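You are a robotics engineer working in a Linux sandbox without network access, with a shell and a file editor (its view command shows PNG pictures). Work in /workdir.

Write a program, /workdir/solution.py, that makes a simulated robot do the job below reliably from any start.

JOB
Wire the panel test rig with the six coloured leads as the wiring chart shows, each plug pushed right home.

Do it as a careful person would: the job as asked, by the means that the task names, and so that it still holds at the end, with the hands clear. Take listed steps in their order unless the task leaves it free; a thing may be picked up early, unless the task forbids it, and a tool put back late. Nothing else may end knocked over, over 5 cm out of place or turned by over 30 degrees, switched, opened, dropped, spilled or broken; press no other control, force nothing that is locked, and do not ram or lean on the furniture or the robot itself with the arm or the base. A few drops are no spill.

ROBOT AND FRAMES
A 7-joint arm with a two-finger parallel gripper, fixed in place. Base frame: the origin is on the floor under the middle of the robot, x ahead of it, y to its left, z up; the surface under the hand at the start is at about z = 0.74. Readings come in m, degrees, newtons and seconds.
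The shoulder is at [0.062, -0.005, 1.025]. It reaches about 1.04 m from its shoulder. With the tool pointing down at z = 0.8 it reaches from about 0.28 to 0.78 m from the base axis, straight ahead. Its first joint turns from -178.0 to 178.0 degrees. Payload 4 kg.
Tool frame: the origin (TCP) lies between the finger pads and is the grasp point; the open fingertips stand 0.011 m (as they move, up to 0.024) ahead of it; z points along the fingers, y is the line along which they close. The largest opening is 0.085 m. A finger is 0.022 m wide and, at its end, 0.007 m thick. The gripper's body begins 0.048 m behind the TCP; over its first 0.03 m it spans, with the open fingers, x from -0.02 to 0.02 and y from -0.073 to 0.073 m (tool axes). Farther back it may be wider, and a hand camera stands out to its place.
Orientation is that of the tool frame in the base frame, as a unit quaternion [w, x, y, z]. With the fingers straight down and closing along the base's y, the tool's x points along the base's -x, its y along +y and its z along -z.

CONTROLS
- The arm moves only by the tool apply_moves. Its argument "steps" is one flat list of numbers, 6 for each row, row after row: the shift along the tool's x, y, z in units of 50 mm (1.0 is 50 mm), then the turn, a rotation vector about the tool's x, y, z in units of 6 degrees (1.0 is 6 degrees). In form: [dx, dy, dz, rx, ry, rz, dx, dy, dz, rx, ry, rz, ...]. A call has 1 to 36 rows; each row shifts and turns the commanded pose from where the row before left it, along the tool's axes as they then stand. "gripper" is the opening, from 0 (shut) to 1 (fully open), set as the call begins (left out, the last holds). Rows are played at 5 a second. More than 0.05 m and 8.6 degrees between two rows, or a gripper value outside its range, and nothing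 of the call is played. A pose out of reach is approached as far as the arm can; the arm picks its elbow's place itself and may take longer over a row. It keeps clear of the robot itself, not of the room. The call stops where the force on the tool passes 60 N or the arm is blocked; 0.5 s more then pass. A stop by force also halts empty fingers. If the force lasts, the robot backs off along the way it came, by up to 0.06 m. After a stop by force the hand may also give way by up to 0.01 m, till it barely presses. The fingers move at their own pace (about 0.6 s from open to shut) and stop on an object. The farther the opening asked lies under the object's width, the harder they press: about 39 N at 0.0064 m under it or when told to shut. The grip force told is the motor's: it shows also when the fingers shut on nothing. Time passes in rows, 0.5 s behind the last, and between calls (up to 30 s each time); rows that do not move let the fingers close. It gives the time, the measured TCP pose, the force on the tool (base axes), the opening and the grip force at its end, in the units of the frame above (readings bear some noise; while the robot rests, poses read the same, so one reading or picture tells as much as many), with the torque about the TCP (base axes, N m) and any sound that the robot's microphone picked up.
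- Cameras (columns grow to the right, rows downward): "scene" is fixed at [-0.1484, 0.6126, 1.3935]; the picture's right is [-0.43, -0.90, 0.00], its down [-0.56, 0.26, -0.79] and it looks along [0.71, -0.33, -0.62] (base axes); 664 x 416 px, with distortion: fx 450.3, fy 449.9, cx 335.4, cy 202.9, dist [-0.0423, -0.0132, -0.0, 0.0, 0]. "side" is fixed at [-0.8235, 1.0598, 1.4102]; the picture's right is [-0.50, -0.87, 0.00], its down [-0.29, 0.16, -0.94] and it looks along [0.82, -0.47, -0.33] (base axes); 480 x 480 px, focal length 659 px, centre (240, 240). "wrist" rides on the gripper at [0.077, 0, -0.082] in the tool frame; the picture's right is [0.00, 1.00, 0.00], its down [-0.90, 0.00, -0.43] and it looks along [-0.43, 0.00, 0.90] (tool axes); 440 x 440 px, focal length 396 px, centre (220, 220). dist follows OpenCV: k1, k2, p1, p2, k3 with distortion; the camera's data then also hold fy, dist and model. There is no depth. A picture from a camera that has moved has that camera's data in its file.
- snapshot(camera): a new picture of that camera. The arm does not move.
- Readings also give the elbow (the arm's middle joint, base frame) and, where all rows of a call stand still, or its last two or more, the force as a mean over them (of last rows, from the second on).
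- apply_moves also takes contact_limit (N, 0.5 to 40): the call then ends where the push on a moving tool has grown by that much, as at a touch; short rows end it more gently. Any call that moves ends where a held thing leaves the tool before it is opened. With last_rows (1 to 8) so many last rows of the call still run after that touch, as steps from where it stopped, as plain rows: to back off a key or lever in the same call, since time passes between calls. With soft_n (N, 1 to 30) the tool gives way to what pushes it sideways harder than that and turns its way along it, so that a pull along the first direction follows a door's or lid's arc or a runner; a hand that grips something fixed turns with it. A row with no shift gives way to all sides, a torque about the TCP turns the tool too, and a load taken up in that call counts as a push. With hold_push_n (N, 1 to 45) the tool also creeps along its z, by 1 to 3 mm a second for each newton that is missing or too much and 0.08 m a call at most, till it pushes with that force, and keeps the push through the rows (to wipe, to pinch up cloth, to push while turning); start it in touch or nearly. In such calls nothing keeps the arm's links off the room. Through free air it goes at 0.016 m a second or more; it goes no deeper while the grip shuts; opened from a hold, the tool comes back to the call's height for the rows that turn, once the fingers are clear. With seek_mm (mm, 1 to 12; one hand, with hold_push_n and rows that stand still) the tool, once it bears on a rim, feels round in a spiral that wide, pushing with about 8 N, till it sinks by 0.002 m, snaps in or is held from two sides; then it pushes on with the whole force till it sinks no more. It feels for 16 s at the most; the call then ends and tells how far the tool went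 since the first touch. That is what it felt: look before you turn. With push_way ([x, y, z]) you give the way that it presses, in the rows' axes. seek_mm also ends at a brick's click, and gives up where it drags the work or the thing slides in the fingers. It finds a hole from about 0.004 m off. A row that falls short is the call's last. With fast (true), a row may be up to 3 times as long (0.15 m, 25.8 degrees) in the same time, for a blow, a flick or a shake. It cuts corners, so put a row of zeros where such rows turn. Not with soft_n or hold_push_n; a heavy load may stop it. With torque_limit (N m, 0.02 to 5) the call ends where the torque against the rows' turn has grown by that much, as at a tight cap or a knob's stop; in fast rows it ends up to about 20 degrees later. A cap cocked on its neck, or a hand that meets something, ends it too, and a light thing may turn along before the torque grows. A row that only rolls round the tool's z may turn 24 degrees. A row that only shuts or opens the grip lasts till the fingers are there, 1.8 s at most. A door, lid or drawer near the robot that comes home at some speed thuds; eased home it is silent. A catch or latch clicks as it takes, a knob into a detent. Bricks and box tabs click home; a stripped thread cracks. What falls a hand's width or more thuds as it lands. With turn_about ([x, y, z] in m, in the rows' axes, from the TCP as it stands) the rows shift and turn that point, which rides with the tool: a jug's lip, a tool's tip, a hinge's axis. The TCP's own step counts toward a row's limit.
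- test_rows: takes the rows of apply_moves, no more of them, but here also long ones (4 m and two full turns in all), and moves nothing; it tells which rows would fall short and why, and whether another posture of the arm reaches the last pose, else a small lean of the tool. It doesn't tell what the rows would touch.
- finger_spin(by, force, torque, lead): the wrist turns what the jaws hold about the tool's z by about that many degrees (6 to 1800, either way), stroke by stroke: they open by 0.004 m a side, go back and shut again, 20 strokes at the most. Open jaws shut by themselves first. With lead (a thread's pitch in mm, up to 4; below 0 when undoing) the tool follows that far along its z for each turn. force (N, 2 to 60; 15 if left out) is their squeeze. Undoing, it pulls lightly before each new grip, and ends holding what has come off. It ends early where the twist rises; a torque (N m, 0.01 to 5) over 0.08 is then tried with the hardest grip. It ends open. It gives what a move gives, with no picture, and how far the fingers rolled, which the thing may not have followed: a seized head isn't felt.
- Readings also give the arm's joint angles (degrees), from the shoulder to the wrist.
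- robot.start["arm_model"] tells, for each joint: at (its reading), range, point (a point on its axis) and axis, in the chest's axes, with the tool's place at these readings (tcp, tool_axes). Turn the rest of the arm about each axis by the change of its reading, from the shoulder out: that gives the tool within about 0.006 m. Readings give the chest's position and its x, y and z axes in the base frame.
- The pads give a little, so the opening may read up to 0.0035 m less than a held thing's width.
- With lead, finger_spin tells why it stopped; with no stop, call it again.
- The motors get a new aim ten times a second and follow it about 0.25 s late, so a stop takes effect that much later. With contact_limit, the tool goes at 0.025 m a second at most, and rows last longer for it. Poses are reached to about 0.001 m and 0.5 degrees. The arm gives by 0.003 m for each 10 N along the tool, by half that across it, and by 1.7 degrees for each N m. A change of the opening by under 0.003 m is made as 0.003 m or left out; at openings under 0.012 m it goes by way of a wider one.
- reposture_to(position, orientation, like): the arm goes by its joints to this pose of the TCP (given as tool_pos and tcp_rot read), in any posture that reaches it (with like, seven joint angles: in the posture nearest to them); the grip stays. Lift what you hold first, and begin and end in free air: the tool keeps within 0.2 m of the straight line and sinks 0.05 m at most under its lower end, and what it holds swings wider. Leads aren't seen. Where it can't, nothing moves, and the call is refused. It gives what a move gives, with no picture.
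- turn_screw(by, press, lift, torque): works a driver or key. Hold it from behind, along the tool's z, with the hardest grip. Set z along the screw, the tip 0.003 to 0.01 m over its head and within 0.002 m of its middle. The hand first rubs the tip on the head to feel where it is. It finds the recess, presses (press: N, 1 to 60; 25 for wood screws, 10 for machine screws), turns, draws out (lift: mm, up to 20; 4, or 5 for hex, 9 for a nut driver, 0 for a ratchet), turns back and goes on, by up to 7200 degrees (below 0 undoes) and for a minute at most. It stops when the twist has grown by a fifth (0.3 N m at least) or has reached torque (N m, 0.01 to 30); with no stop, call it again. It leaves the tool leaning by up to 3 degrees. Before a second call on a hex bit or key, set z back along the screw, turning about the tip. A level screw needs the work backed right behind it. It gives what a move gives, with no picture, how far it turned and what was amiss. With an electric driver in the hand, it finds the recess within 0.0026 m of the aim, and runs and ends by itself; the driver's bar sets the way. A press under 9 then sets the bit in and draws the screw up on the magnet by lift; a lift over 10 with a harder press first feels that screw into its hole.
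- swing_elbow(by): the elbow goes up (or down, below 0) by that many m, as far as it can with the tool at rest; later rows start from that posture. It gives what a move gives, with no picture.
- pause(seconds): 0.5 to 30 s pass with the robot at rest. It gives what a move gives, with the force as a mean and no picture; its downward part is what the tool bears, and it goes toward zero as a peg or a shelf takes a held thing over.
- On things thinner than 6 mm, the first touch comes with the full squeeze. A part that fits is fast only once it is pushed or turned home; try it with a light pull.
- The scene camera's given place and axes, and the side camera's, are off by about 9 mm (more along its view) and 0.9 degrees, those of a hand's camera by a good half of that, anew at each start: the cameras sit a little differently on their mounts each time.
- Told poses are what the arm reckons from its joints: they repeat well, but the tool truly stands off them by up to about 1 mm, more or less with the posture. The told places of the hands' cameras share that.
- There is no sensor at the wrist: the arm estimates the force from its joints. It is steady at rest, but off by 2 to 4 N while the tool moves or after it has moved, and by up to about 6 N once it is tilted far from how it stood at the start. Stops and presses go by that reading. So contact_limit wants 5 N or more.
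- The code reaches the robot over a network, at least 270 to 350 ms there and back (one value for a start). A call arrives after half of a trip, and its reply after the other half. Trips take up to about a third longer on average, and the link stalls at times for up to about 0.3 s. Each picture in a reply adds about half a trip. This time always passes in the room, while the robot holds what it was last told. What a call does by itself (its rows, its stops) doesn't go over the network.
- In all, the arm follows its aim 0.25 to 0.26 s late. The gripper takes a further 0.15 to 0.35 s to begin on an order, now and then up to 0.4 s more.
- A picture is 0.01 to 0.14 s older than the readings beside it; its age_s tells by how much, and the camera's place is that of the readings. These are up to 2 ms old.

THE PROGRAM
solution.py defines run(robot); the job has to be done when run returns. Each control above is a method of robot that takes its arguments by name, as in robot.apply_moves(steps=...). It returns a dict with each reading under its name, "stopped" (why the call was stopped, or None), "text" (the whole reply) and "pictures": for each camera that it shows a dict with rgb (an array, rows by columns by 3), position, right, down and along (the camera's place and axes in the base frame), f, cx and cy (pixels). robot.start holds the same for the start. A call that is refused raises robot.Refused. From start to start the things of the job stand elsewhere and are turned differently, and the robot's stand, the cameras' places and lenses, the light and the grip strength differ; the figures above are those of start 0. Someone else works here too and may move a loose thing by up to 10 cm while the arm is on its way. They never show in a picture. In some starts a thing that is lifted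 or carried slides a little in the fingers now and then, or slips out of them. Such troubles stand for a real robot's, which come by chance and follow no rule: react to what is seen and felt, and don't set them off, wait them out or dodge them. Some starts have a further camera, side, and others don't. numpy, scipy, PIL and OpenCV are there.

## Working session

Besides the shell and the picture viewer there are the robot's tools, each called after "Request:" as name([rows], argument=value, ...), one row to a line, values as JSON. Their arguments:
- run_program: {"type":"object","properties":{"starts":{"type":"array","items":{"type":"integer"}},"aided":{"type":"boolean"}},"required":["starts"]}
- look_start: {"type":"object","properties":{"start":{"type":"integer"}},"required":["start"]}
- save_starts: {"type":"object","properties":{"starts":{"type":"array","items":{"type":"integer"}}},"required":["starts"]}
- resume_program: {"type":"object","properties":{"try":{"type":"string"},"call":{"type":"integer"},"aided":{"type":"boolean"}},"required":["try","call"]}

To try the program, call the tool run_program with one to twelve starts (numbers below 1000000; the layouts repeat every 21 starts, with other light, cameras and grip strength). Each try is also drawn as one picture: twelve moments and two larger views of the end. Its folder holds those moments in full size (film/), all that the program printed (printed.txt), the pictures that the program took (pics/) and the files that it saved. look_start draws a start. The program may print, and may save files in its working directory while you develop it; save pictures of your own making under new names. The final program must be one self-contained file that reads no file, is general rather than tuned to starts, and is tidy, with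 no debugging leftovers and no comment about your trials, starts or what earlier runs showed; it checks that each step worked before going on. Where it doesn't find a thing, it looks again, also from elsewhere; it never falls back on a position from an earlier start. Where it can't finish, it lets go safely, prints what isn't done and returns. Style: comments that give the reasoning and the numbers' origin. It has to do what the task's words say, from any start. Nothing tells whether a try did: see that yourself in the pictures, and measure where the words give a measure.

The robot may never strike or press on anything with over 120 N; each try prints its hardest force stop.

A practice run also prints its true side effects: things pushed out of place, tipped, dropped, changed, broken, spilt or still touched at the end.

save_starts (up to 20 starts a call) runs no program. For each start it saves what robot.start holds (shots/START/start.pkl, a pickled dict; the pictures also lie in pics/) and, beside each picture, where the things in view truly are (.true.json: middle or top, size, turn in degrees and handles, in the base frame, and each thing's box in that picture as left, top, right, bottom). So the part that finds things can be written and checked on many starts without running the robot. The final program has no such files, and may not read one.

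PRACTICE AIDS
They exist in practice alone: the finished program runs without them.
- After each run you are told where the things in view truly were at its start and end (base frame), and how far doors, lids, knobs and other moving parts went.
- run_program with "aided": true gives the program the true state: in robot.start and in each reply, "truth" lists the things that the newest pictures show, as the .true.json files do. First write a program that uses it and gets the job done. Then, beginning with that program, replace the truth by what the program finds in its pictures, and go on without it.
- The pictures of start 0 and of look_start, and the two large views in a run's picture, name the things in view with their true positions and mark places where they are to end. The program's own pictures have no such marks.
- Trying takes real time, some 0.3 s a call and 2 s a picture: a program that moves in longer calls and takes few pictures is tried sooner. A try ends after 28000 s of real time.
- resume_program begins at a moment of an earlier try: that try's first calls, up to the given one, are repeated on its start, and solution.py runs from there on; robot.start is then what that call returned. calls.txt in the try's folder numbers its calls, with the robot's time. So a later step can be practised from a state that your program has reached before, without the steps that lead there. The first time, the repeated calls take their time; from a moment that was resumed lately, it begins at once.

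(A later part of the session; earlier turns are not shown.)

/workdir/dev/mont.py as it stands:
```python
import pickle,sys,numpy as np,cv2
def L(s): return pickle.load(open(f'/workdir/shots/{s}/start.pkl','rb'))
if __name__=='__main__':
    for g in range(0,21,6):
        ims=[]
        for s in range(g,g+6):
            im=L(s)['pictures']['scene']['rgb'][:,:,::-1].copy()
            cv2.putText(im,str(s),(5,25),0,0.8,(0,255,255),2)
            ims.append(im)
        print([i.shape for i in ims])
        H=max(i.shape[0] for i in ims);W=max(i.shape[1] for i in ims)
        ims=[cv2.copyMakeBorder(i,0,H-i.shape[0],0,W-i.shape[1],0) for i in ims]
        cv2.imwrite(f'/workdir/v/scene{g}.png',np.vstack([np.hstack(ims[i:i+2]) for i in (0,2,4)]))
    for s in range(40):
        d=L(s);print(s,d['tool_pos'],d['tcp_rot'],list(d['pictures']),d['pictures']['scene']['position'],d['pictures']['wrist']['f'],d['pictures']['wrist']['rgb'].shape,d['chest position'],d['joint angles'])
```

View /workdir/v/scene0.png

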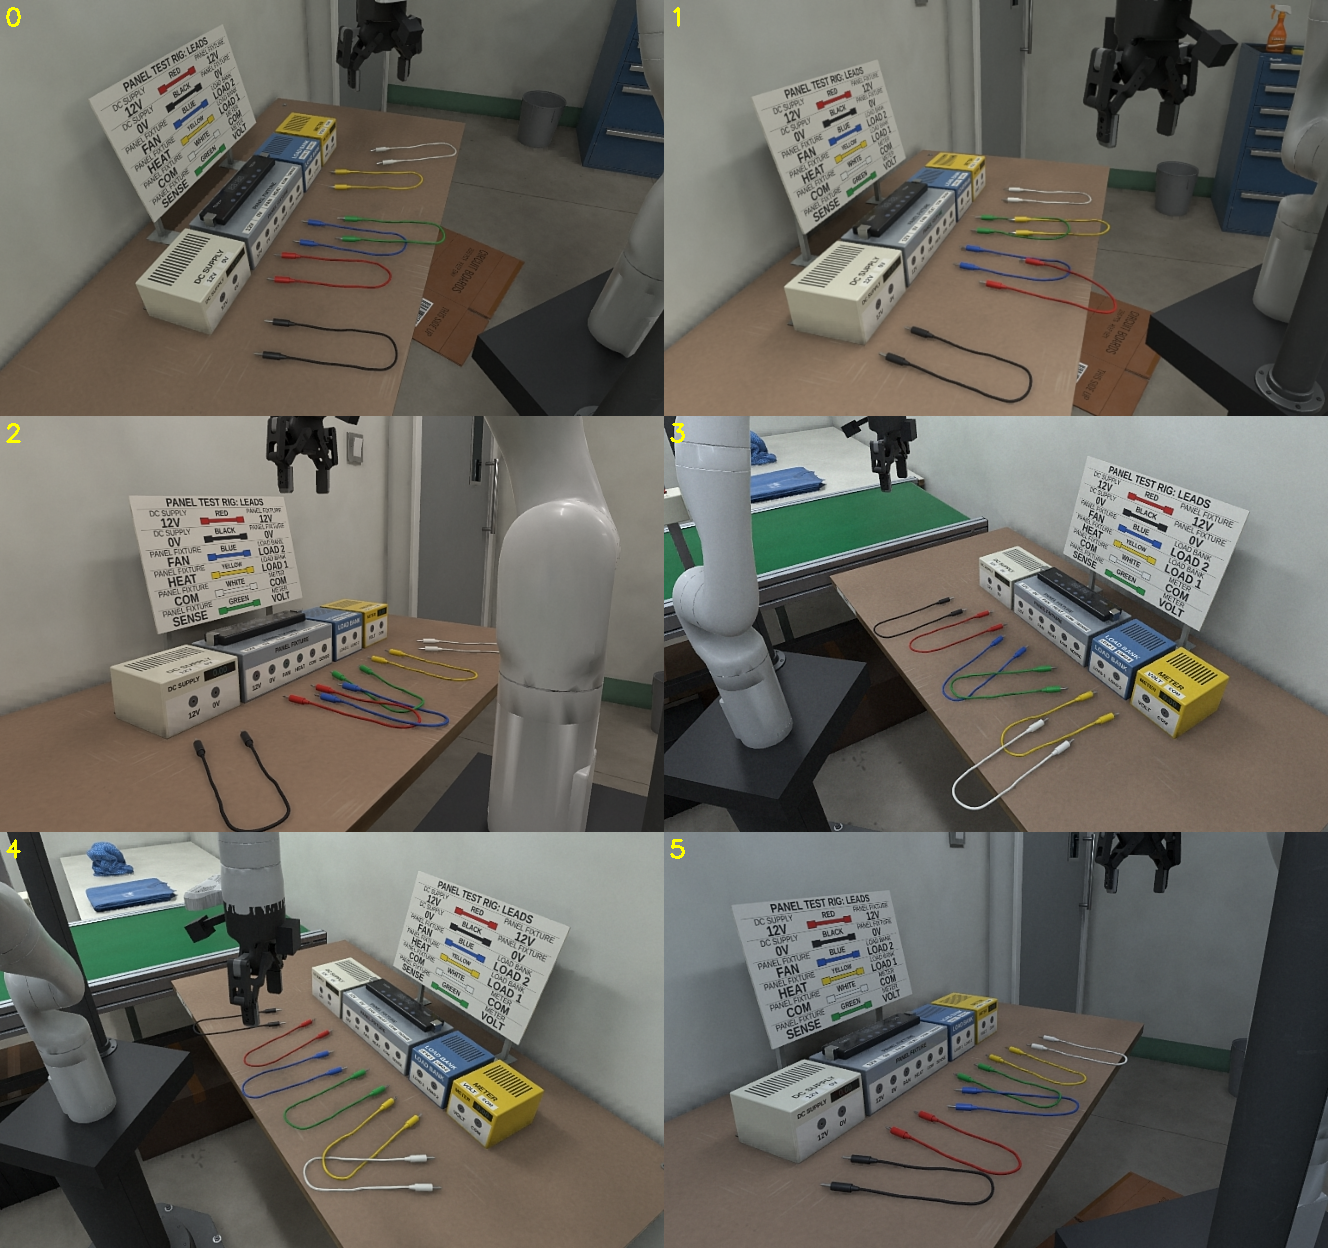

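View /workdir/v/scene6.png

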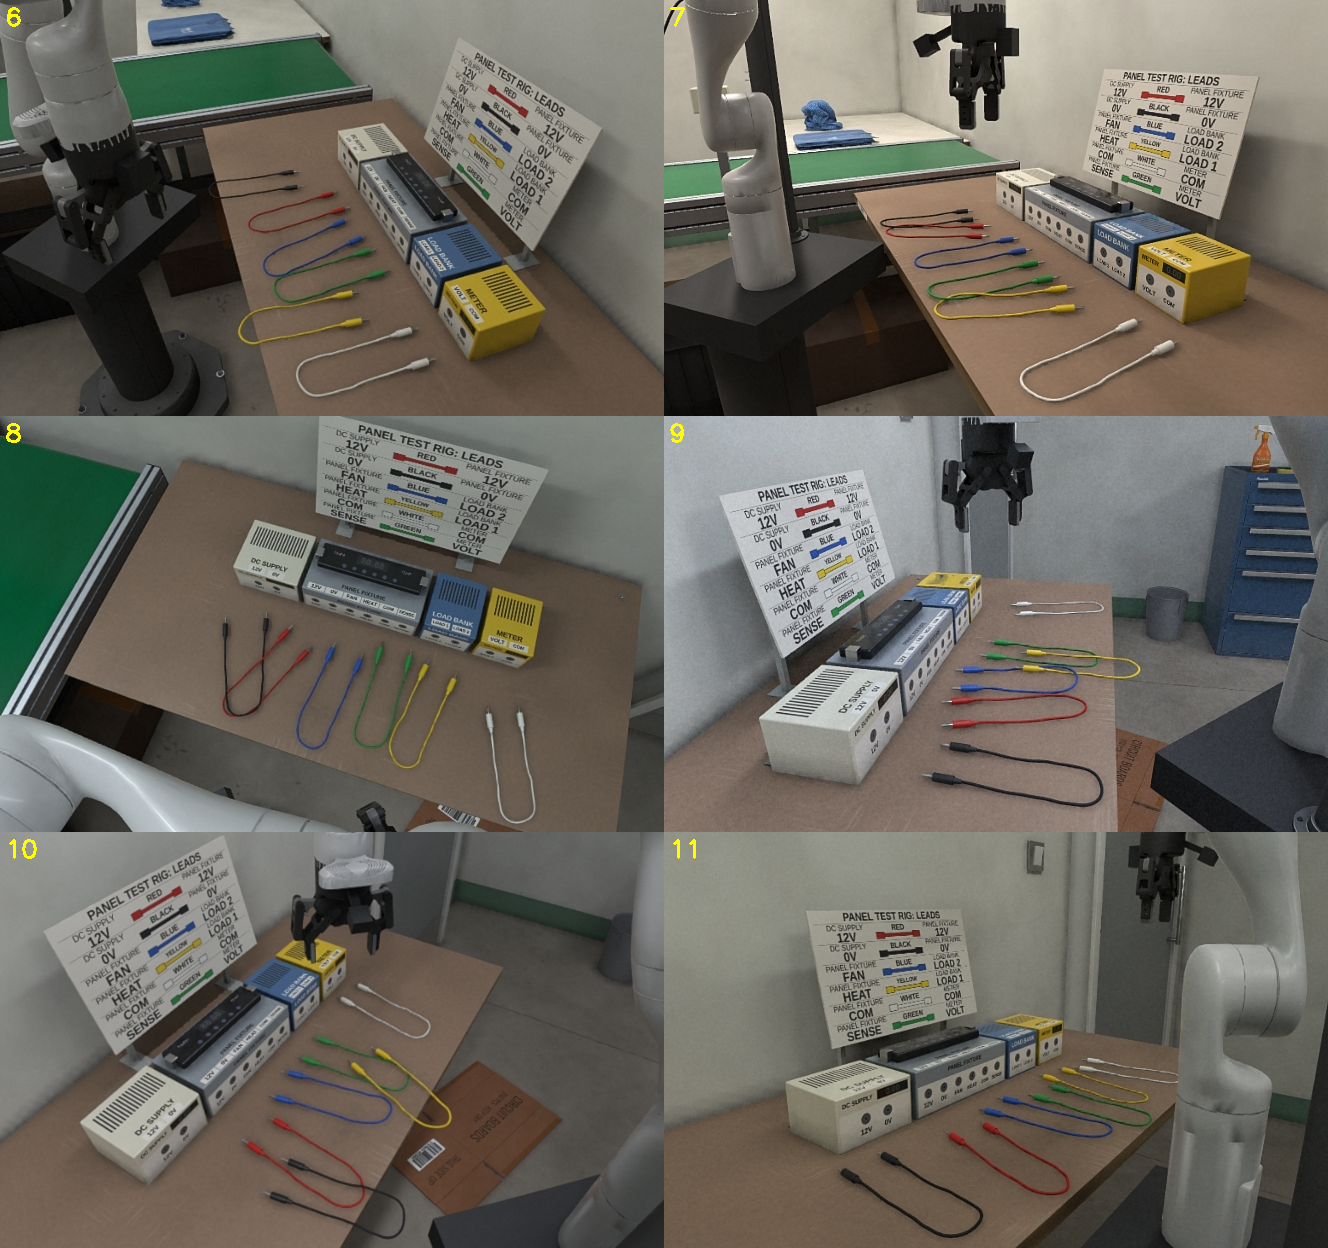

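View /workdir/v/scene12.png

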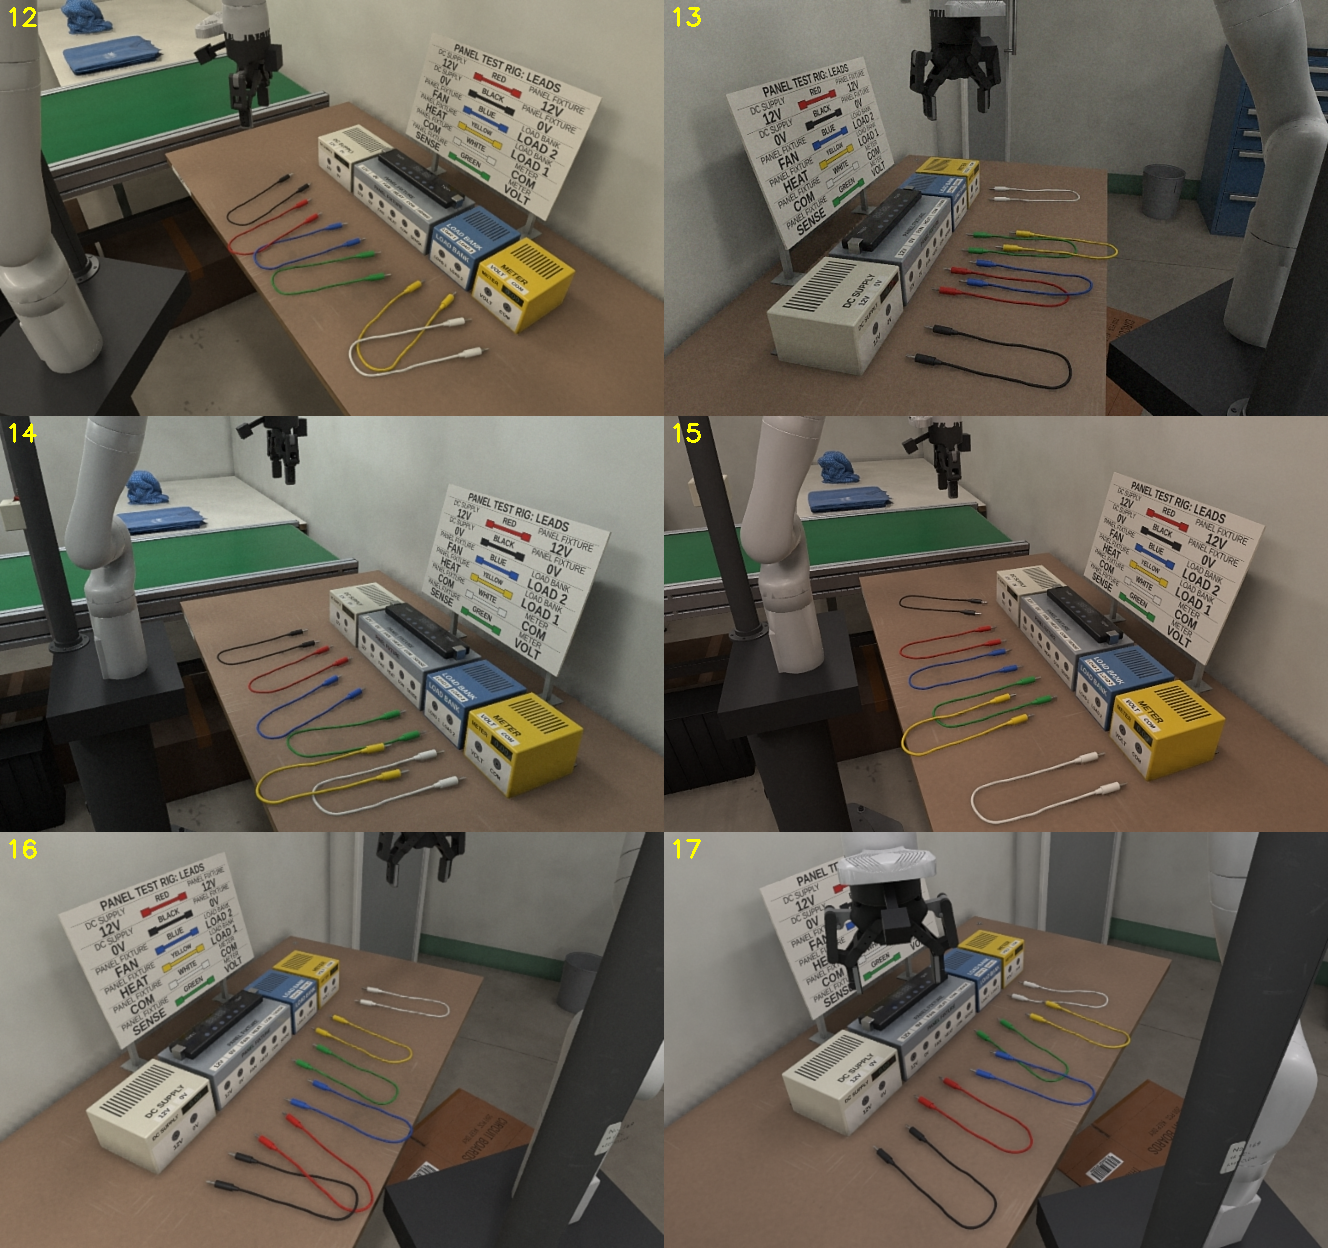

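View /workdir/v/scene18.png

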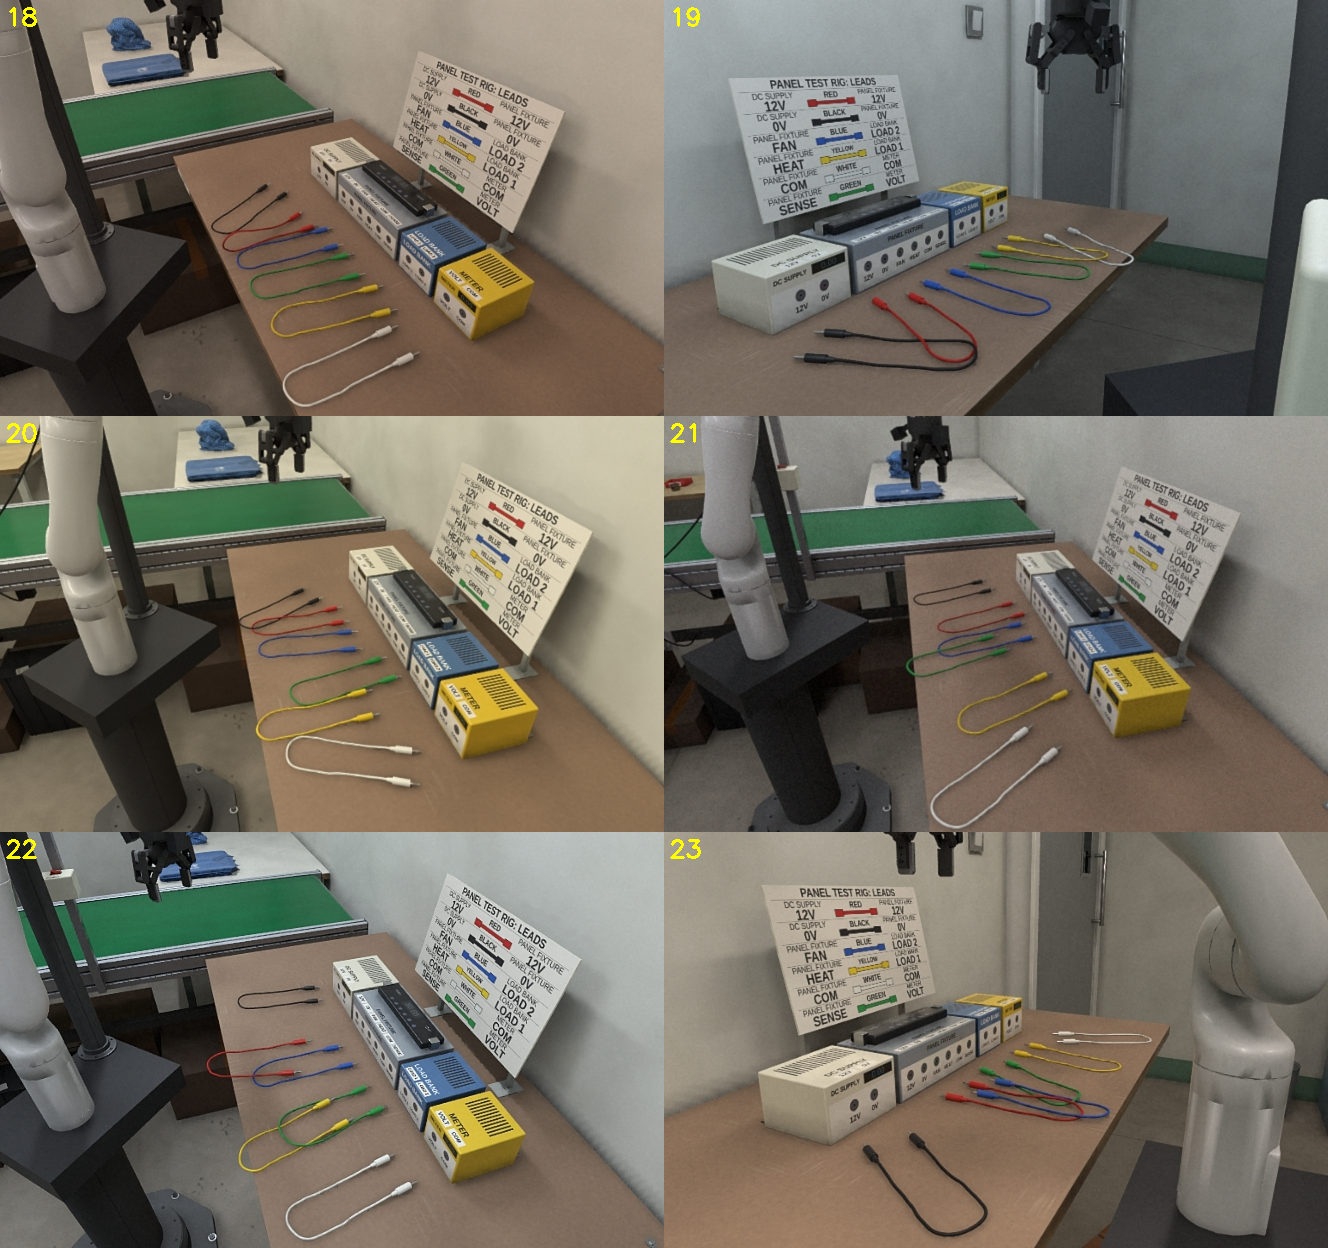

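```bash
cd /workdir; cat > dev/m2.py <<'E'
import sys; sys.path.insert(0,'/workdir/dev')
from mont import *
ims=[]
for s in range(1,10):
    im=L(s)['pictures']['wrist']['rgb'][:,:,::-1].copy()
    cv2.putText(im,str(s),(5,25),0,0.8,(0,255,255),2); ims.append(im)
cv2.imwrite('/workdir/v/w.png',np.vstack([np.hstack(ims[i:i+3]) for i in (0,3,6)]))
im=L(19)['pictures']['scene']['rgb'][:,:,::-1][60:400,30:480]
cv2.imwrite('/workdir/v/z.png',cv2.resize(im,None,fx=3,fy=3,interpolation=cv2.INTER_CUBIC))
E
python3 dev/m2.py; python3 - <<'E'
import json,collections
for s in range(40):
    names=collections.Counter()
    zs=set()
    for c in ('scene','wrist','side'):
        t=json.load(open(f'/workdir/shots/{s}/pics/000_{c}.true.json'))
        if c=='scene':
            for th in t['things']:
                names[th['name']]+=1
                if 'plug' in th['name']: zs.add((th['centre'][2],tuple(th['size']),th['tilt']))
    print(s,len(names),sum(names.values()),[n for n in names if 'plug' not in n and 'lead' not in n],zs)
E
```

```text
0 11 16 [] {(0.746, (0.012, 0.012, 0.055), 90)}
1 11 16 [] {(0.746, (0.012, 0.012, 0.055), 90), (0.746, (0.012, 0.012, 0.055), 88)}
2 11 16 [] {(0.746, (0.012, 0.012, 0.055), 89), (0.746, (0.012, 0.012, 0.055), 90)}
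3 11 16 [] {(0.746, (0.012, 0.012, 0.055), 90), (0.746, (0.012, 0.012, 0.055), 88)}
4 11 16 [] {(0.746, (0.012, 0.012, 0.055), 89), (0.746, (0.012, 0.012, 0.055), 90)}
5 11 16 [] {(0.746, (0.012, 0.012, 0.055), 90), (0.746, (0.012, 0.012, 0.055), 88)}
6 11 16 [] {(0.746, (0.012, 0.012, 0.055), 90)}
7 11 16 [] {(0.746, (0.012, 0.012, 0.055), 90)}
8 11 16 [] {(0.746, (0.012, 0.012, 0.055), 89), (0.746, (0.012, 0.012, 0.055), 90)}
9 11 16 [] {(0.746, (0.012, 0.012, 0.055), 90)}
10 11 16 [] {(0.746, (0.012, 0.012, 0.055), 89), (0.746, (0.012, 0.012, 0.055), 90), (0.747, (0.012, 0.012, 0.055), 87)}
11 11 16 [] {(0.746, (0.012, 0.012, 0.055), 90)}
12 11 16 [] {(0.746, (0.012, 0.012, 0.055), 89), (0.746, (0.012, 0.012, 0.055), 90)}
13 11 16 [] {(0.746, (0.012, 0.012, 0.055), 90)}
14 11 16 [] {(0.746, (0.012, 0.012, 0.055), 90)}
15 11 16 [] {(0.746, (0.012, 0.012, 0.055), 90)}
16 11 16 [] {(0.746, (0.012, 0.012, 0.055), 90)}
17 11 16 [] {(0.746, (0.012, 0.012, 0.055), 90)}
18 11 16 [] {(0.746, (0.012, 0.012, 0.055), 90)}
19 11 16 [] {(0.746, (0.012, 0.012, 0.055), 90), (0.746, (0.012, 0.012, 0.055), 88)}
20 11 16 [] {(0.746, (0.012, 0.012, 0.055), 90)}
21 11 16 [] {(0.746, (0.012, 0.012, 0.055), 90)}
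22 11 16 [] {(0.746, (0.012, 0.012, 0.055), 90), (0.746, (0.012, 0.012, 0.055), 88)}
23 11 16 [] {(0.746, (0.012, 0.012, 0.055), 89), (0.746, (0.012, 0.012, 0.055), 90)}
24 11 16 [] {(0.746, (0.012, 0.012, 0.055), 90), (0.746, (0.012, 0.012, 0.055), 88)}
25 11 16 [] {(0.746, (0.012, 0.012, 0.055), 89), (0.746, (0.012, 0.012, 0.055), 90)}
26 11 16 [] {(0.746, (0.012, 0.012, 0.055), 90), (0.746, (0.012, 0.012, 0.055), 88)}
27 11 16 [] {(0.746, (0.012, 0.012, 0.055), 90)}
28 11 16 [] {(0.746, (0.012, 0.012, 0.055), 90)}
29 11 16 [] {(0.746, (0.012, 0.012, 0.055), 89), (0.746, (0.012, 0.012, 0.055), 90)}
30 11 16 [] {(0.746, (0.012, 0.012, 0.055), 90)}
31 11 16 [] {(0.746, (0.012, 0.012, 0.055), 89), (0.746, (0.012, 0.012, 0.055), 90), (0.747, (0.012, 0.012, 0.055), 87)}
32 11 16 [] {(0.746, (0.012, 0.012, 0.055), 90)}
33 11 16 [] {(0.746, (0.012, 0.012, 0.055), 89), (0.746, (0.012, 0.012, 0.055), 90)}
34 11 16 [] {(0.746, (0.012, 0.012, 0.055), 90)}
35 11 16 [] {(0.746, (0.012, 0.012, 0.055), 90)}
36 11 16 [] {(0.746, (0.012, 0.012, 0.055), 90)}
37 11 16 [] {(0.746, (0.012, 0.012, 0.055), 90)}
38 11 16 [] {(0.746, (0.012, 0.012, 0.055), 90)}
39 11 16 [] {(0.746, (0.012, 0.012, 0.055), 90)}
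```

View /workdir/v/w.png

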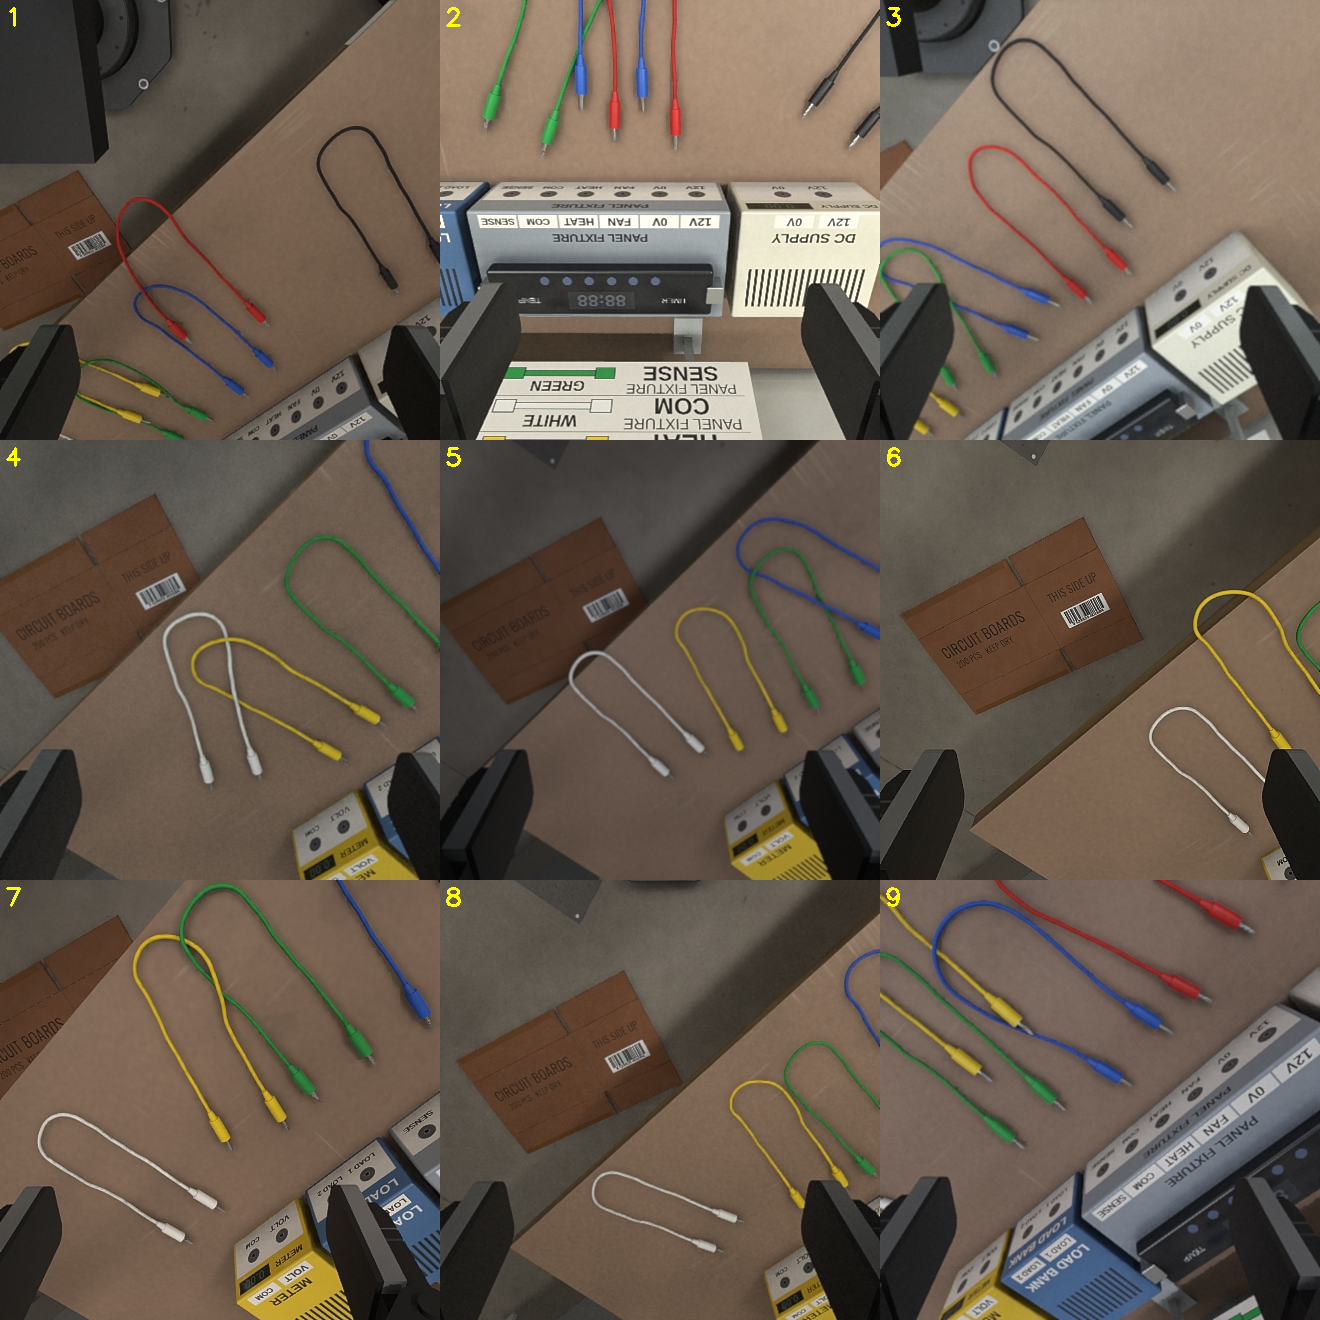

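View /workdir/v/z.png

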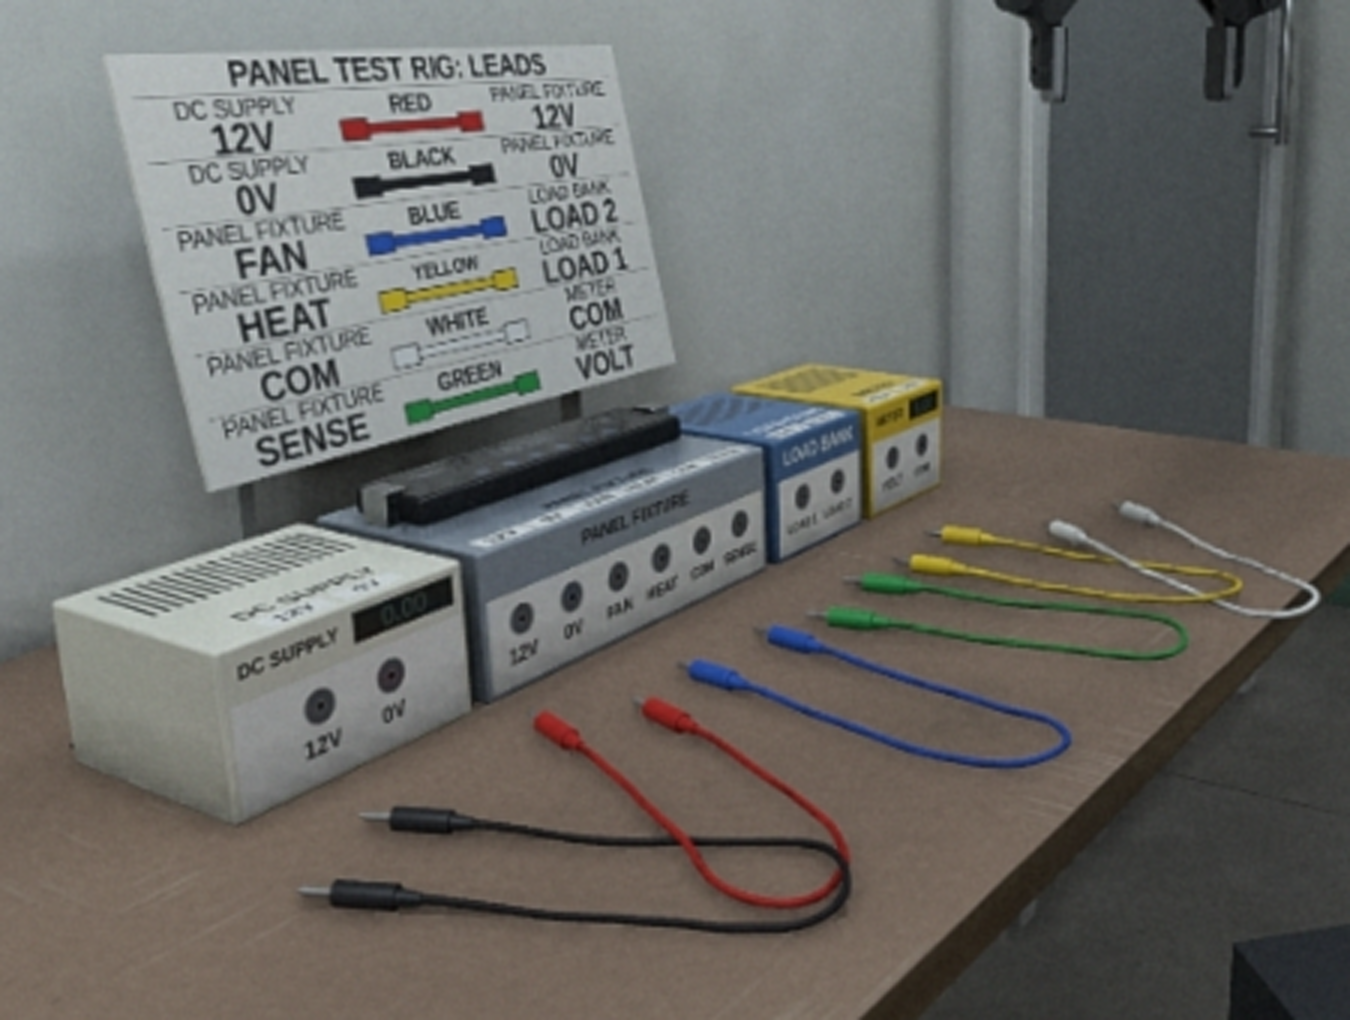

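```bash
cd /workdir; python3 - <<'E'
import json,numpy as np
for s in range(40):
    t=json.load(open(f'/workdir/shots/{s}/pics/000_scene.true.json'))
    P=[th for th in t['things'] if 'plug' in th['name']]
    c=np.array([p['centre'][:2] for p in P]); r=np.linalg.norm(c-[0.06,0],axis=1)
    print(s,'r %.3f %.3f'%(r.min(),r.max()),'az %.0f %.0f'%(np.degrees(np.arctan2(c[:,1],c[:,0]-.06)).min(),np.degrees(np.arctan2(c[:,1],c[:,0]-.06)).max()),[int(p['yaw']) for p in P][::2])
E
python3 - <<'E'
import sys; sys.path.insert(0,'/workdir/dev')
from mont import *
ims=[]
for s,(x,y) in {7:(300,70),1:(480,70),4:(260,110),17:(220,90),10:(340,70),12:(250,60)}.items():
    im=L(s)['pictures']['scene']['rgb'][:,:,::-1]
    im=cv2.copyMakeBorder(im,100,100,100,100,0)[y+100-90:y+100+90,x+100-90:x+100+90]
    im=(255*(im/255.)**0.55).astype(np.uint8)
    ims.append(cv2.resize(im,None,fx=2.5,fy=2.5,interpolation=cv2.INTER_CUBIC))
cv2.imwrite('/workdir/v/z.png',np.vstack([np.hstack(ims[:3]),np.hstack(ims[3:])]))
E
```

```text
0 r 0.576 0.698 az 5 68 [-32, -34, -38, -27, -15]
1 r 0.454 0.681 az 12 71 [-50, -54, -49, -30, -34]
2 r 0.389 0.704 az -57 10 [-88, -121, -89, -97, -61]
3 r 0.501 0.634 az 7 67 [-49, -46, -28, -52, -40]
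4 r 0.454 0.669 az -3 62 [-34, -62, -49, -32, -72]
5 r 0.495 0.709 az -4 60 [-53, -27, -25, -61, -49]
6 r 0.456 0.736 az 1 57 [-40, -53, -31, -51, -46]
7 r 0.416 0.678 az 1 68 [-71, -55, -50, -58, -38]
8 r 0.538 0.714 az 5 66 [-64, -23, -51, -55, -25]
9 r 0.453 0.686 az 3 66 [-26, -47, -32, -43, -27]
10 r 0.482 0.704 az 13 66 [-50, -34, -32, -65, -53]
11 r 0.374 0.654 az -52 21 [-106, -95, -83, -97, -78]
12 r 0.531 0.675 az 11 70 [-37, -29, -57, -42, -65]
13 r 0.454 0.683 az 3 65 [-45, -48, -45, -41, -33]
14 r 0.391 0.711 az -55 -0 [-75, -86, -70, -96, -95]
15 r 0.410 0.676 az -51 17 [-90, -123, -90, -84, -92]
16 r 0.425 0.668 az 1 68 [-58, -34, -45, -54, -37]
17 r 0.455 0.693 az 1 60 [-55, -60, -43, -52, -43]
18 r 0.485 0.636 az 4 69 [158, -16, -52, -56, -45]
19 r 0.559 0.652 az 3 68 [-64, -21, -51, -38, -75]
20 r 0.486 0.667 az 2 67 [-38, -19, -54, -41, -70]
21 r 0.576 0.698 az 5 68 [-32, -34, -38, -27, -15]
22 r 0.454 0.681 az 12 71 [-50, -54, -49, -30, -34]
23 r 0.389 0.704 az -57 10 [-88, -121, -89, -97, -61]
24 r 0.501 0.634 az 7 67 [-49, -46, -28, -52, -40]
25 r 0.454 0.669 az -3 62 [-34, -62, -49, -32, -72]
26 r 0.495 0.709 az -4 60 [-53, -27, -25, -61, -49]
27 r 0.456 0.736 az 1 57 [-40, -53, -31, -51, -46]
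28 r 0.416 0.678 az 1 68 [-71, -55, -50, -58, -38]
29 r 0.538 0.714 az 5 66 [-64, -23, -51, -55, -25]
30 r 0.453 0.686 az 3 66 [-26, -47, -32, -43, -27]
31 r 0.482 0.704 az 13 66 [-50, -34, -32, -65, -53]
32 r 0.374 0.654 az -52 21 [-106, -95, -83, -97, -78]
33 r 0.531 0.675 az 11 70 [-37, -29, -57, -42, -65]
34 r 0.454 0.683 az 3 65 [-45, -48, -45, -41, -33]
35 r 0.391 0.711 az -55 -0 [-75, -86, -70, -96, -95]
36 r 0.410 0.676 az -51 17 [-90, -123, -90, -84, -92]
37 r 0.425 0.668 az 1 68 [-58, -34, -45, -54, -37]
38 r 0.455 0.693 az 1 60 [-55, -60, -43, -52, -43]
39 r 0.485 0.636 az 4 69 [158, -16, -52, -56, -45]
```

View /workdir/v/z.png

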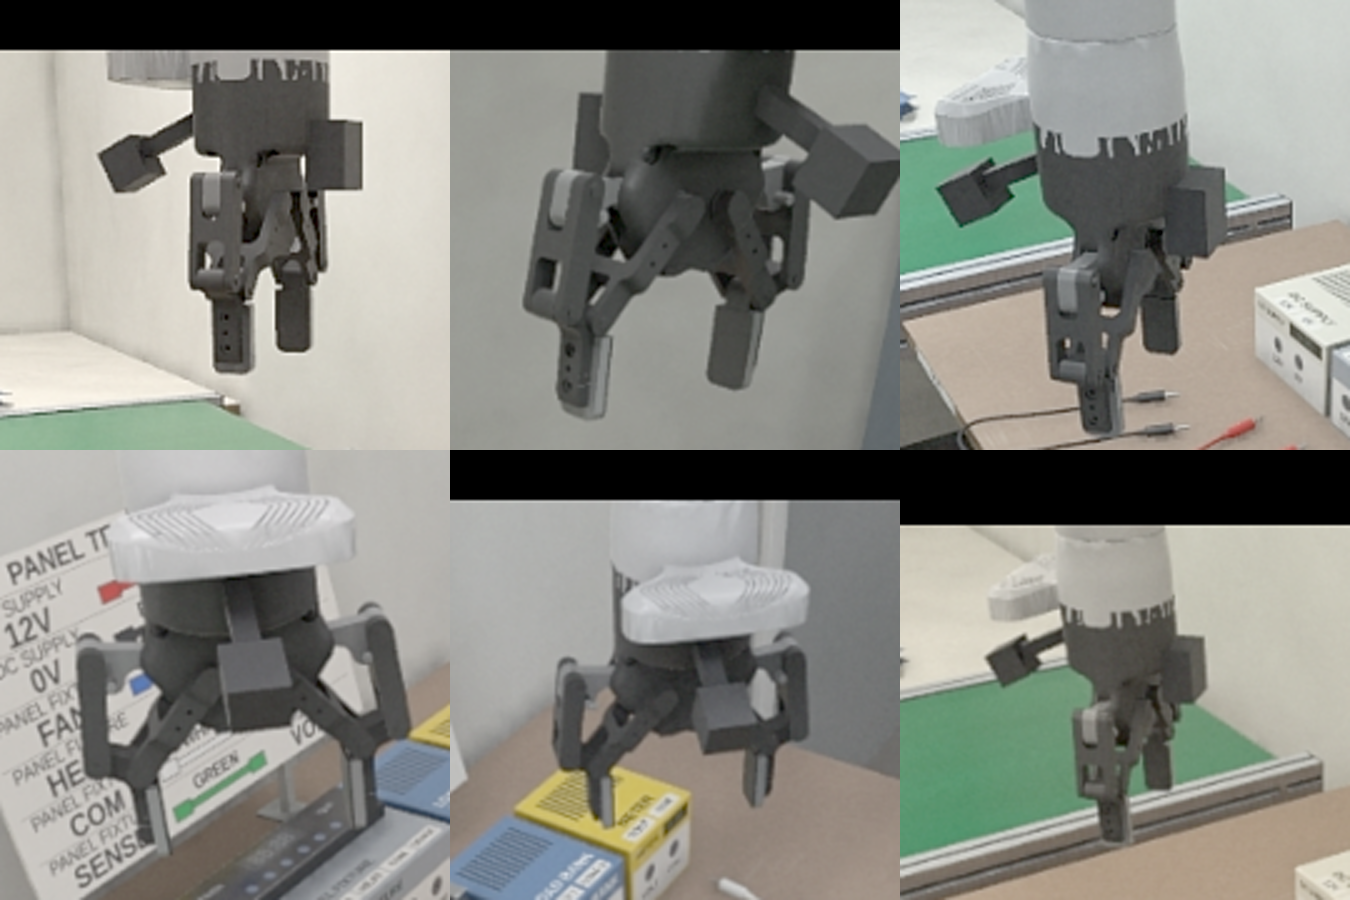

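```bash
cd /workdir; cat > dev/base.py <<'E'
import pickle, time
import numpy as np, cv2
from scipy.spatial.transform import Rotation as Rot
def qR(q): return Rot.from_quat([q[1],q[2],q[3],q[0]]).as_matrix()
def Rq(R):
    q=Rot.from_matrix(R).as_quat(); return [float(q[3]),float(q[0]),float(q[1]),float(q[2])]
def ray(p,uv):
    K=np.array([[p['f'],0,p['cx']],[0,p.get('fy',p['f']),p['cy']],[0,0,1]])
    n=cv2.undistortPoints(np.array(uv,float).reshape(-1,1,2),K,np.array(p.get('dist',np.zeros(5)),float)).reshape(-1,2)
    return n[:,:1]*p['right']+n[:,1:]*p['down']+p['along']
def onz(p,uv,z):
    d=ray(p,uv); return p['position']+d*((z-p['position'][2])/d[:,2:])
def down_R(yaw,pitch=0.):
    """yaw: heading of -x tool; pitch>0 leans the fingers forward"""
    R0=np.diag([-1.,1,-1])
    return Rot.from_euler('z',yaw).as_matrix()@Rot.from_euler('y',-pitch).as_matrix()@R0
class Arm:
    def __init__(s,robot):
        s.r=robot; s.last=robot.start; s.p=np.array(s.last['tool_pos']); s.R=qR(s.last['tcp_rot']); s.log=[]
    def rows(s,way,step=0.045,turn=8.0):
        p,R=s.p.copy(),s.R.copy(); out=[]
        for p1,R1 in way:
            p1=np.array(p1,float)
            rv=Rot.from_matrix(R.T@R1).as_rotvec()
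            n=max(1,int(np.ceil(max(np.linalg.norm(p1-p)/step,np.degrees(np.linalg.norm(rv))/turn))))
            dp=(p1-p)/n; dR=Rot.from_rotvec(rv/n).as_matrix()
            for i in range(n):
                out.append(list(R.T@dp/0.05)+list(np.degrees(rv/n)/6)); R=R@dR
            p=p1
        return out,p,R
    def go(s,way,still=0,step=0.045,**kw):
        rows,p,R=s.rows(way,step)
        rows+= [[0.]*6]*still
        t=time.time()
        for i in range(0,len(rows),36):
            s.last=s.r.apply_moves(steps=[float(x) for r in rows[i:i+36] for x in r],**kw)
        s.p,s.R=p,R
        m=np.array(s.last['tool_pos']); 
        print('go',np.round(p,4),'err mm',np.round((m-p)*1e3,1),'rot',np.round(np.degrees(Rot.from_matrix(qR(s.last['tcp_rot'])@R.T).as_rotvec()),2),s.last['stopped'],list(s.last.get('pictures',{})),'t',s.last['time_s'],'real %.1f'%(time.time()-t),'F',s.last['ft_force'],'w',s.last['width'],s.last['finger_force'])
        return s.last
    def snap(s,cam='wrist',tag=''):
        r=s.r.snapshot(camera=cam); s.log.append((tag,r)); return r
    def save(s):
        pickle.dump(s.log,open('log.pkl','wb'))
E
python3 - <<'E'
import sys; sys.path.insert(0,'/workdir/dev')
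from mont import *; from base import *
p=L(0)['pictures']['scene']
a=onz(p,[(213,335),(335,152)],0.74); print(a,np.linalg.norm(a[1]-a[0]),np.degrees(np.arctan2(*(a[1]-a[0])[1::-1])))
E
```

```text
[[0.36101575 0.60540887 0.74      ]
 [0.80975234 0.16281213 0.74      ]] 0.6302828044255572 -44.60533048579515
```

```bash
cd /workdir; cat > dev/ex1.py <<'E'
def run(robot):
    A=Arm(robot)
    yaw=np.radians(45); n=np.array([np.cos(yaw),np.sin(yaw),0]); u=np.array([np.sin(yaw),-np.cos(yaw),0]); Z=np.array([0,0,1.])
    O=np.array([0.361,0.605,0])
    r=A.go([(O+u*0.31-n*0.12+Z*1.05,down_R(yaw))])
    print(r['text']); print(r.keys())
    A.snap()
    for uu in (0.07,0.17,0.25,0.33,0.44,0.55):
        A.go([(O+u*uu-n*0.10+Z*0.86,down_R(yaw,np.radians(20)))]); A.snap(tag='a')
    for uu in (0.55,0.44,0.33,0.25,0.17,0.07):
        A.go([(O+u*uu-n*0.05+Z*0.83,down_R(yaw,np.radians(0)))]); A.snap(tag='b')
    for dy in (-25,25):
        A.go([(O+u*0.25-n*0.08+Z*0.86,down_R(yaw+np.radians(dy),np.radians(10)))]); A.snap(tag='c')
    A.go([(O+u*0.31-n*0.12+Z*0.98,down_R(yaw,np.radians(50)))]); r=A.snap(tag='chart')
    print(r['text'])
    A.go([(O+u*0.31-n*0.15+Z*0.9,down_R(yaw,0))],gripper=0.3,still=3); A.snap(tag='g')
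    A.go([],gripper=0.14,still=4); A.snap(tag='g')
    A.snap('scene')
    for uu in (0.05,0.6):
      for pit in (0,10,20):
        rows,_,_=A.rows([(O+u*uu-n*0.01+Z*0.80,down_R(yaw,np.radians(pit)))])
        print(robot.test_rows(steps=[float(x) for r in rows for x in r])['text'])
    A.save()
E
cat dev/base.py dev/ex1.py > solution.py
```

```text
(no output)
```

Request:
run_program(starts=[0])

```text
start 0: the program ran to its end; ended at 44 s after 43 calls; force stops 0; side effects: none; picture: runs/003_start0/film.png
truly, at the start (base frame, m): red test lead middle [0.391, 0.349, 0.743]; red plug middle [0.429, 0.47, 0.746], turned -32.0 degrees; red plug middle [0.485, 0.435, 0.746], turned -32.0 degrees; black test lead middle [0.24, 0.423, 0.743]; black plug middle [0.281, 0.543, 0.746], turned -34.0 degrees; black plug middle [0.336, 0.506, 0.746], turned -34.0 degrees; blue test lead middle [0.454, 0.27, 0.743]; blue plug middle [0.503, 0.387, 0.746], turned -38.0 degrees; blue plug middle [0.555, 0.347, 0.746], turned -38.0 degrees; yellow test lead middle [0.624, 0.112, 0.743]; yellow plug middle [0.649, 0.236, 0.746], turned -27.0 degrees; yellow plug middle [0.708, 0.206, 0.746], turned -27.0 degrees; white test lead middle [0.692, -0.049, 0.743]; white plug middle [0.691, 0.078, 0.746], turned -15.0 degrees; white plug middle [0.755, 0.062, 0.746], turned -15.0 degrees; green test lead middle [0.439, 0.182, 0.744]
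truly, at the end (base frame, m): red test lead middle [0.391, 0.349, 0.743]; red plug middle [0.429, 0.47, 0.746], turned -32.0 degrees; red plug middle [0.485, 0.435, 0.746], turned -32.0 degrees; black test lead middle [0.24, 0.423, 0.743]; black plug middle [0.281, 0.543, 0.746], turned -34.0 degrees; black plug middle [0.336, 0.506, 0.746], turned -34.0 degrees; blue test lead middle [0.454, 0.27, 0.743]; blue plug middle [0.503, 0.387, 0.746], turned -38.0 degrees; blue plug middle [0.555, 0.347, 0.746], turned -38.0 degrees; yellow test lead middle [0.624, 0.112, 0.743]; yellow plug middle [0.649, 0.236, 0.746], turned -27.0 degrees; yellow plug middle [0.708, 0.206, 0.746], turned -27.0 degrees; white test lead middle [0.692, -0.049, 0.743]; white plug middle [0.691, 0.078, 0.746], turned -15.0 degrees; white plug middle [0.755, 0.062, 0.746], turned -15.0 degrees; green test lead middle [0.439, 0.182, 0.744]
[ 0.11  0.23 -0.06] None [] t 8.3 real 0.6 F [-0.2, -0.5, -0.9] w 0.0852 0.0
go [0.5236 0.3009 0.86  ] err mm [-0.4  0.9 -0.6] rot [0.1  0.22 0.05] None [] t 10.1 real 0.7 F [-0.5, -0.7, -1.0] w 0.0852 0.1
go [0.6014 0.2232 0.86  ] err mm [-0.1 -0.3 -0.5] rot [-0.03  0.29 -0.07] None [] t 12.1 real 0.8 F [-0.7, 1.7, -0.2] w 0.0852 0.0
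go [0.6792 0.1454 0.86  ] err mm [-0.9  1.1 -0.2] rot [-0.05  0.28  0.04] None [] t 14.8 real 1.0 F [-1.1, 0.9, -0.9] w 0.0852 0.1
go [0.7146 0.1807 0.83  ] err mm [-17.2 -16.   13. ] rot [ 6.53 -6.48 -0.05] None [] t 17.7 real 1.8 F [-0.5, 0.5, -2.5] w 0.0852 0.1
go [0.6368 0.2585 0.83  ] err mm [-17.  -15.9  13.2] rot [ 6.47 -6.63 -0.05] None [] t 19.6 real 1.0 F [-0.8, -0.5, -0.6] w 0.0852 0.0
go [0.559  0.3363 0.83  ] err mm [-17.5 -16.   13.5] rot [ 6.47 -6.63 -0.05] None [] t 21.5 real 0.7 F [-0.4, -0.5, -1.0] w 0.0852 0.2
go [0.5024 0.3929 0.83  ] err mm [-16.9 -15.6  13.9] rot [ 6.43 -6.53 -0.05] None [] t 23.2 real 0.6 F [-0.5, -0.1, -0.5] w 0.0852 0.0
go [0.4459 0.4494 0.83  ] err mm [-15.9 -15.7  14.1] rot [ 6.43 -6.53 -0.05] None [] t 24.9 real 0.7 F [0.9, -0.5, -0.5] w 0.0852 0.1
go [0.3751 0.5201 0.83  ] err mm [-16.3 -15.4  13.4] rot [ 6.53 -6.48 -0.05] None [] t 26.9 real 0.8 F [-2.1, 0.2, -0.4] w 0.0852 0.1
go [0.4812 0.3717 0.86  ] err mm [-19.4 -18.7   8.8] rot [ 6.37 -6.29 -0.18] None [] t 29.3 real 1.4 F [-0.8, -0.9, -0.7] w 0.0852 0.0
go [0.4812 0.3717 0.86  ] err mm [-19.3 -19.2   9. ] rot [ 6.63 -6.46  0.27] None [] t 32.0 real 1.1 F [-0.2, -1.1, -0.3] w 0.0852 0.0
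go [0.4954 0.3009 0.98  ] err mm [-33.4 -32.2   0.5] rot [ 6.79 -6.31 -0.2 ] None [] t 34.7 real 1.1 F [0.8, -1.1, -3.9] w 0.0852 0.0
taken
go [0.4741 0.2797 0.9   ] err mm [-23.6 -22.3  -3.1] rot [ 6.52 -6.74 -0.16] None [] t 38.0 real 1.3 F [-0.5, -1.1, -1.1] w 0.0252 0.0
go [0.4741 0.2797 0.9   ] err mm [-23.5 -22.3  -3.1] rot [ 6.62 -6.7  -0.16] None [] t 40.5 real 0.9 F [-0.5, -0.8, -1.1] w 0.0123 0.0
every row is in reach
every row is in reach
every row is in reach
would fall short: row 7, 8 (row 7: joint 7 at its end (1 is at the shoulder); short by 0.024 m and 0.0 degrees; another posture of the arm reaches the last pose)
would fall short: row 8 (row 8: joint 7 at its end (1 is at the shoulder); short by 0.04 m and 1.0 degrees; another posture of the arm reaches the last pose)
would fall short: row 8 (row 8: joint 7 at its end (1 is at the shoulder); short by 0.014 m and 1.0 degrees; another posture of the arm reaches the last pose)
```

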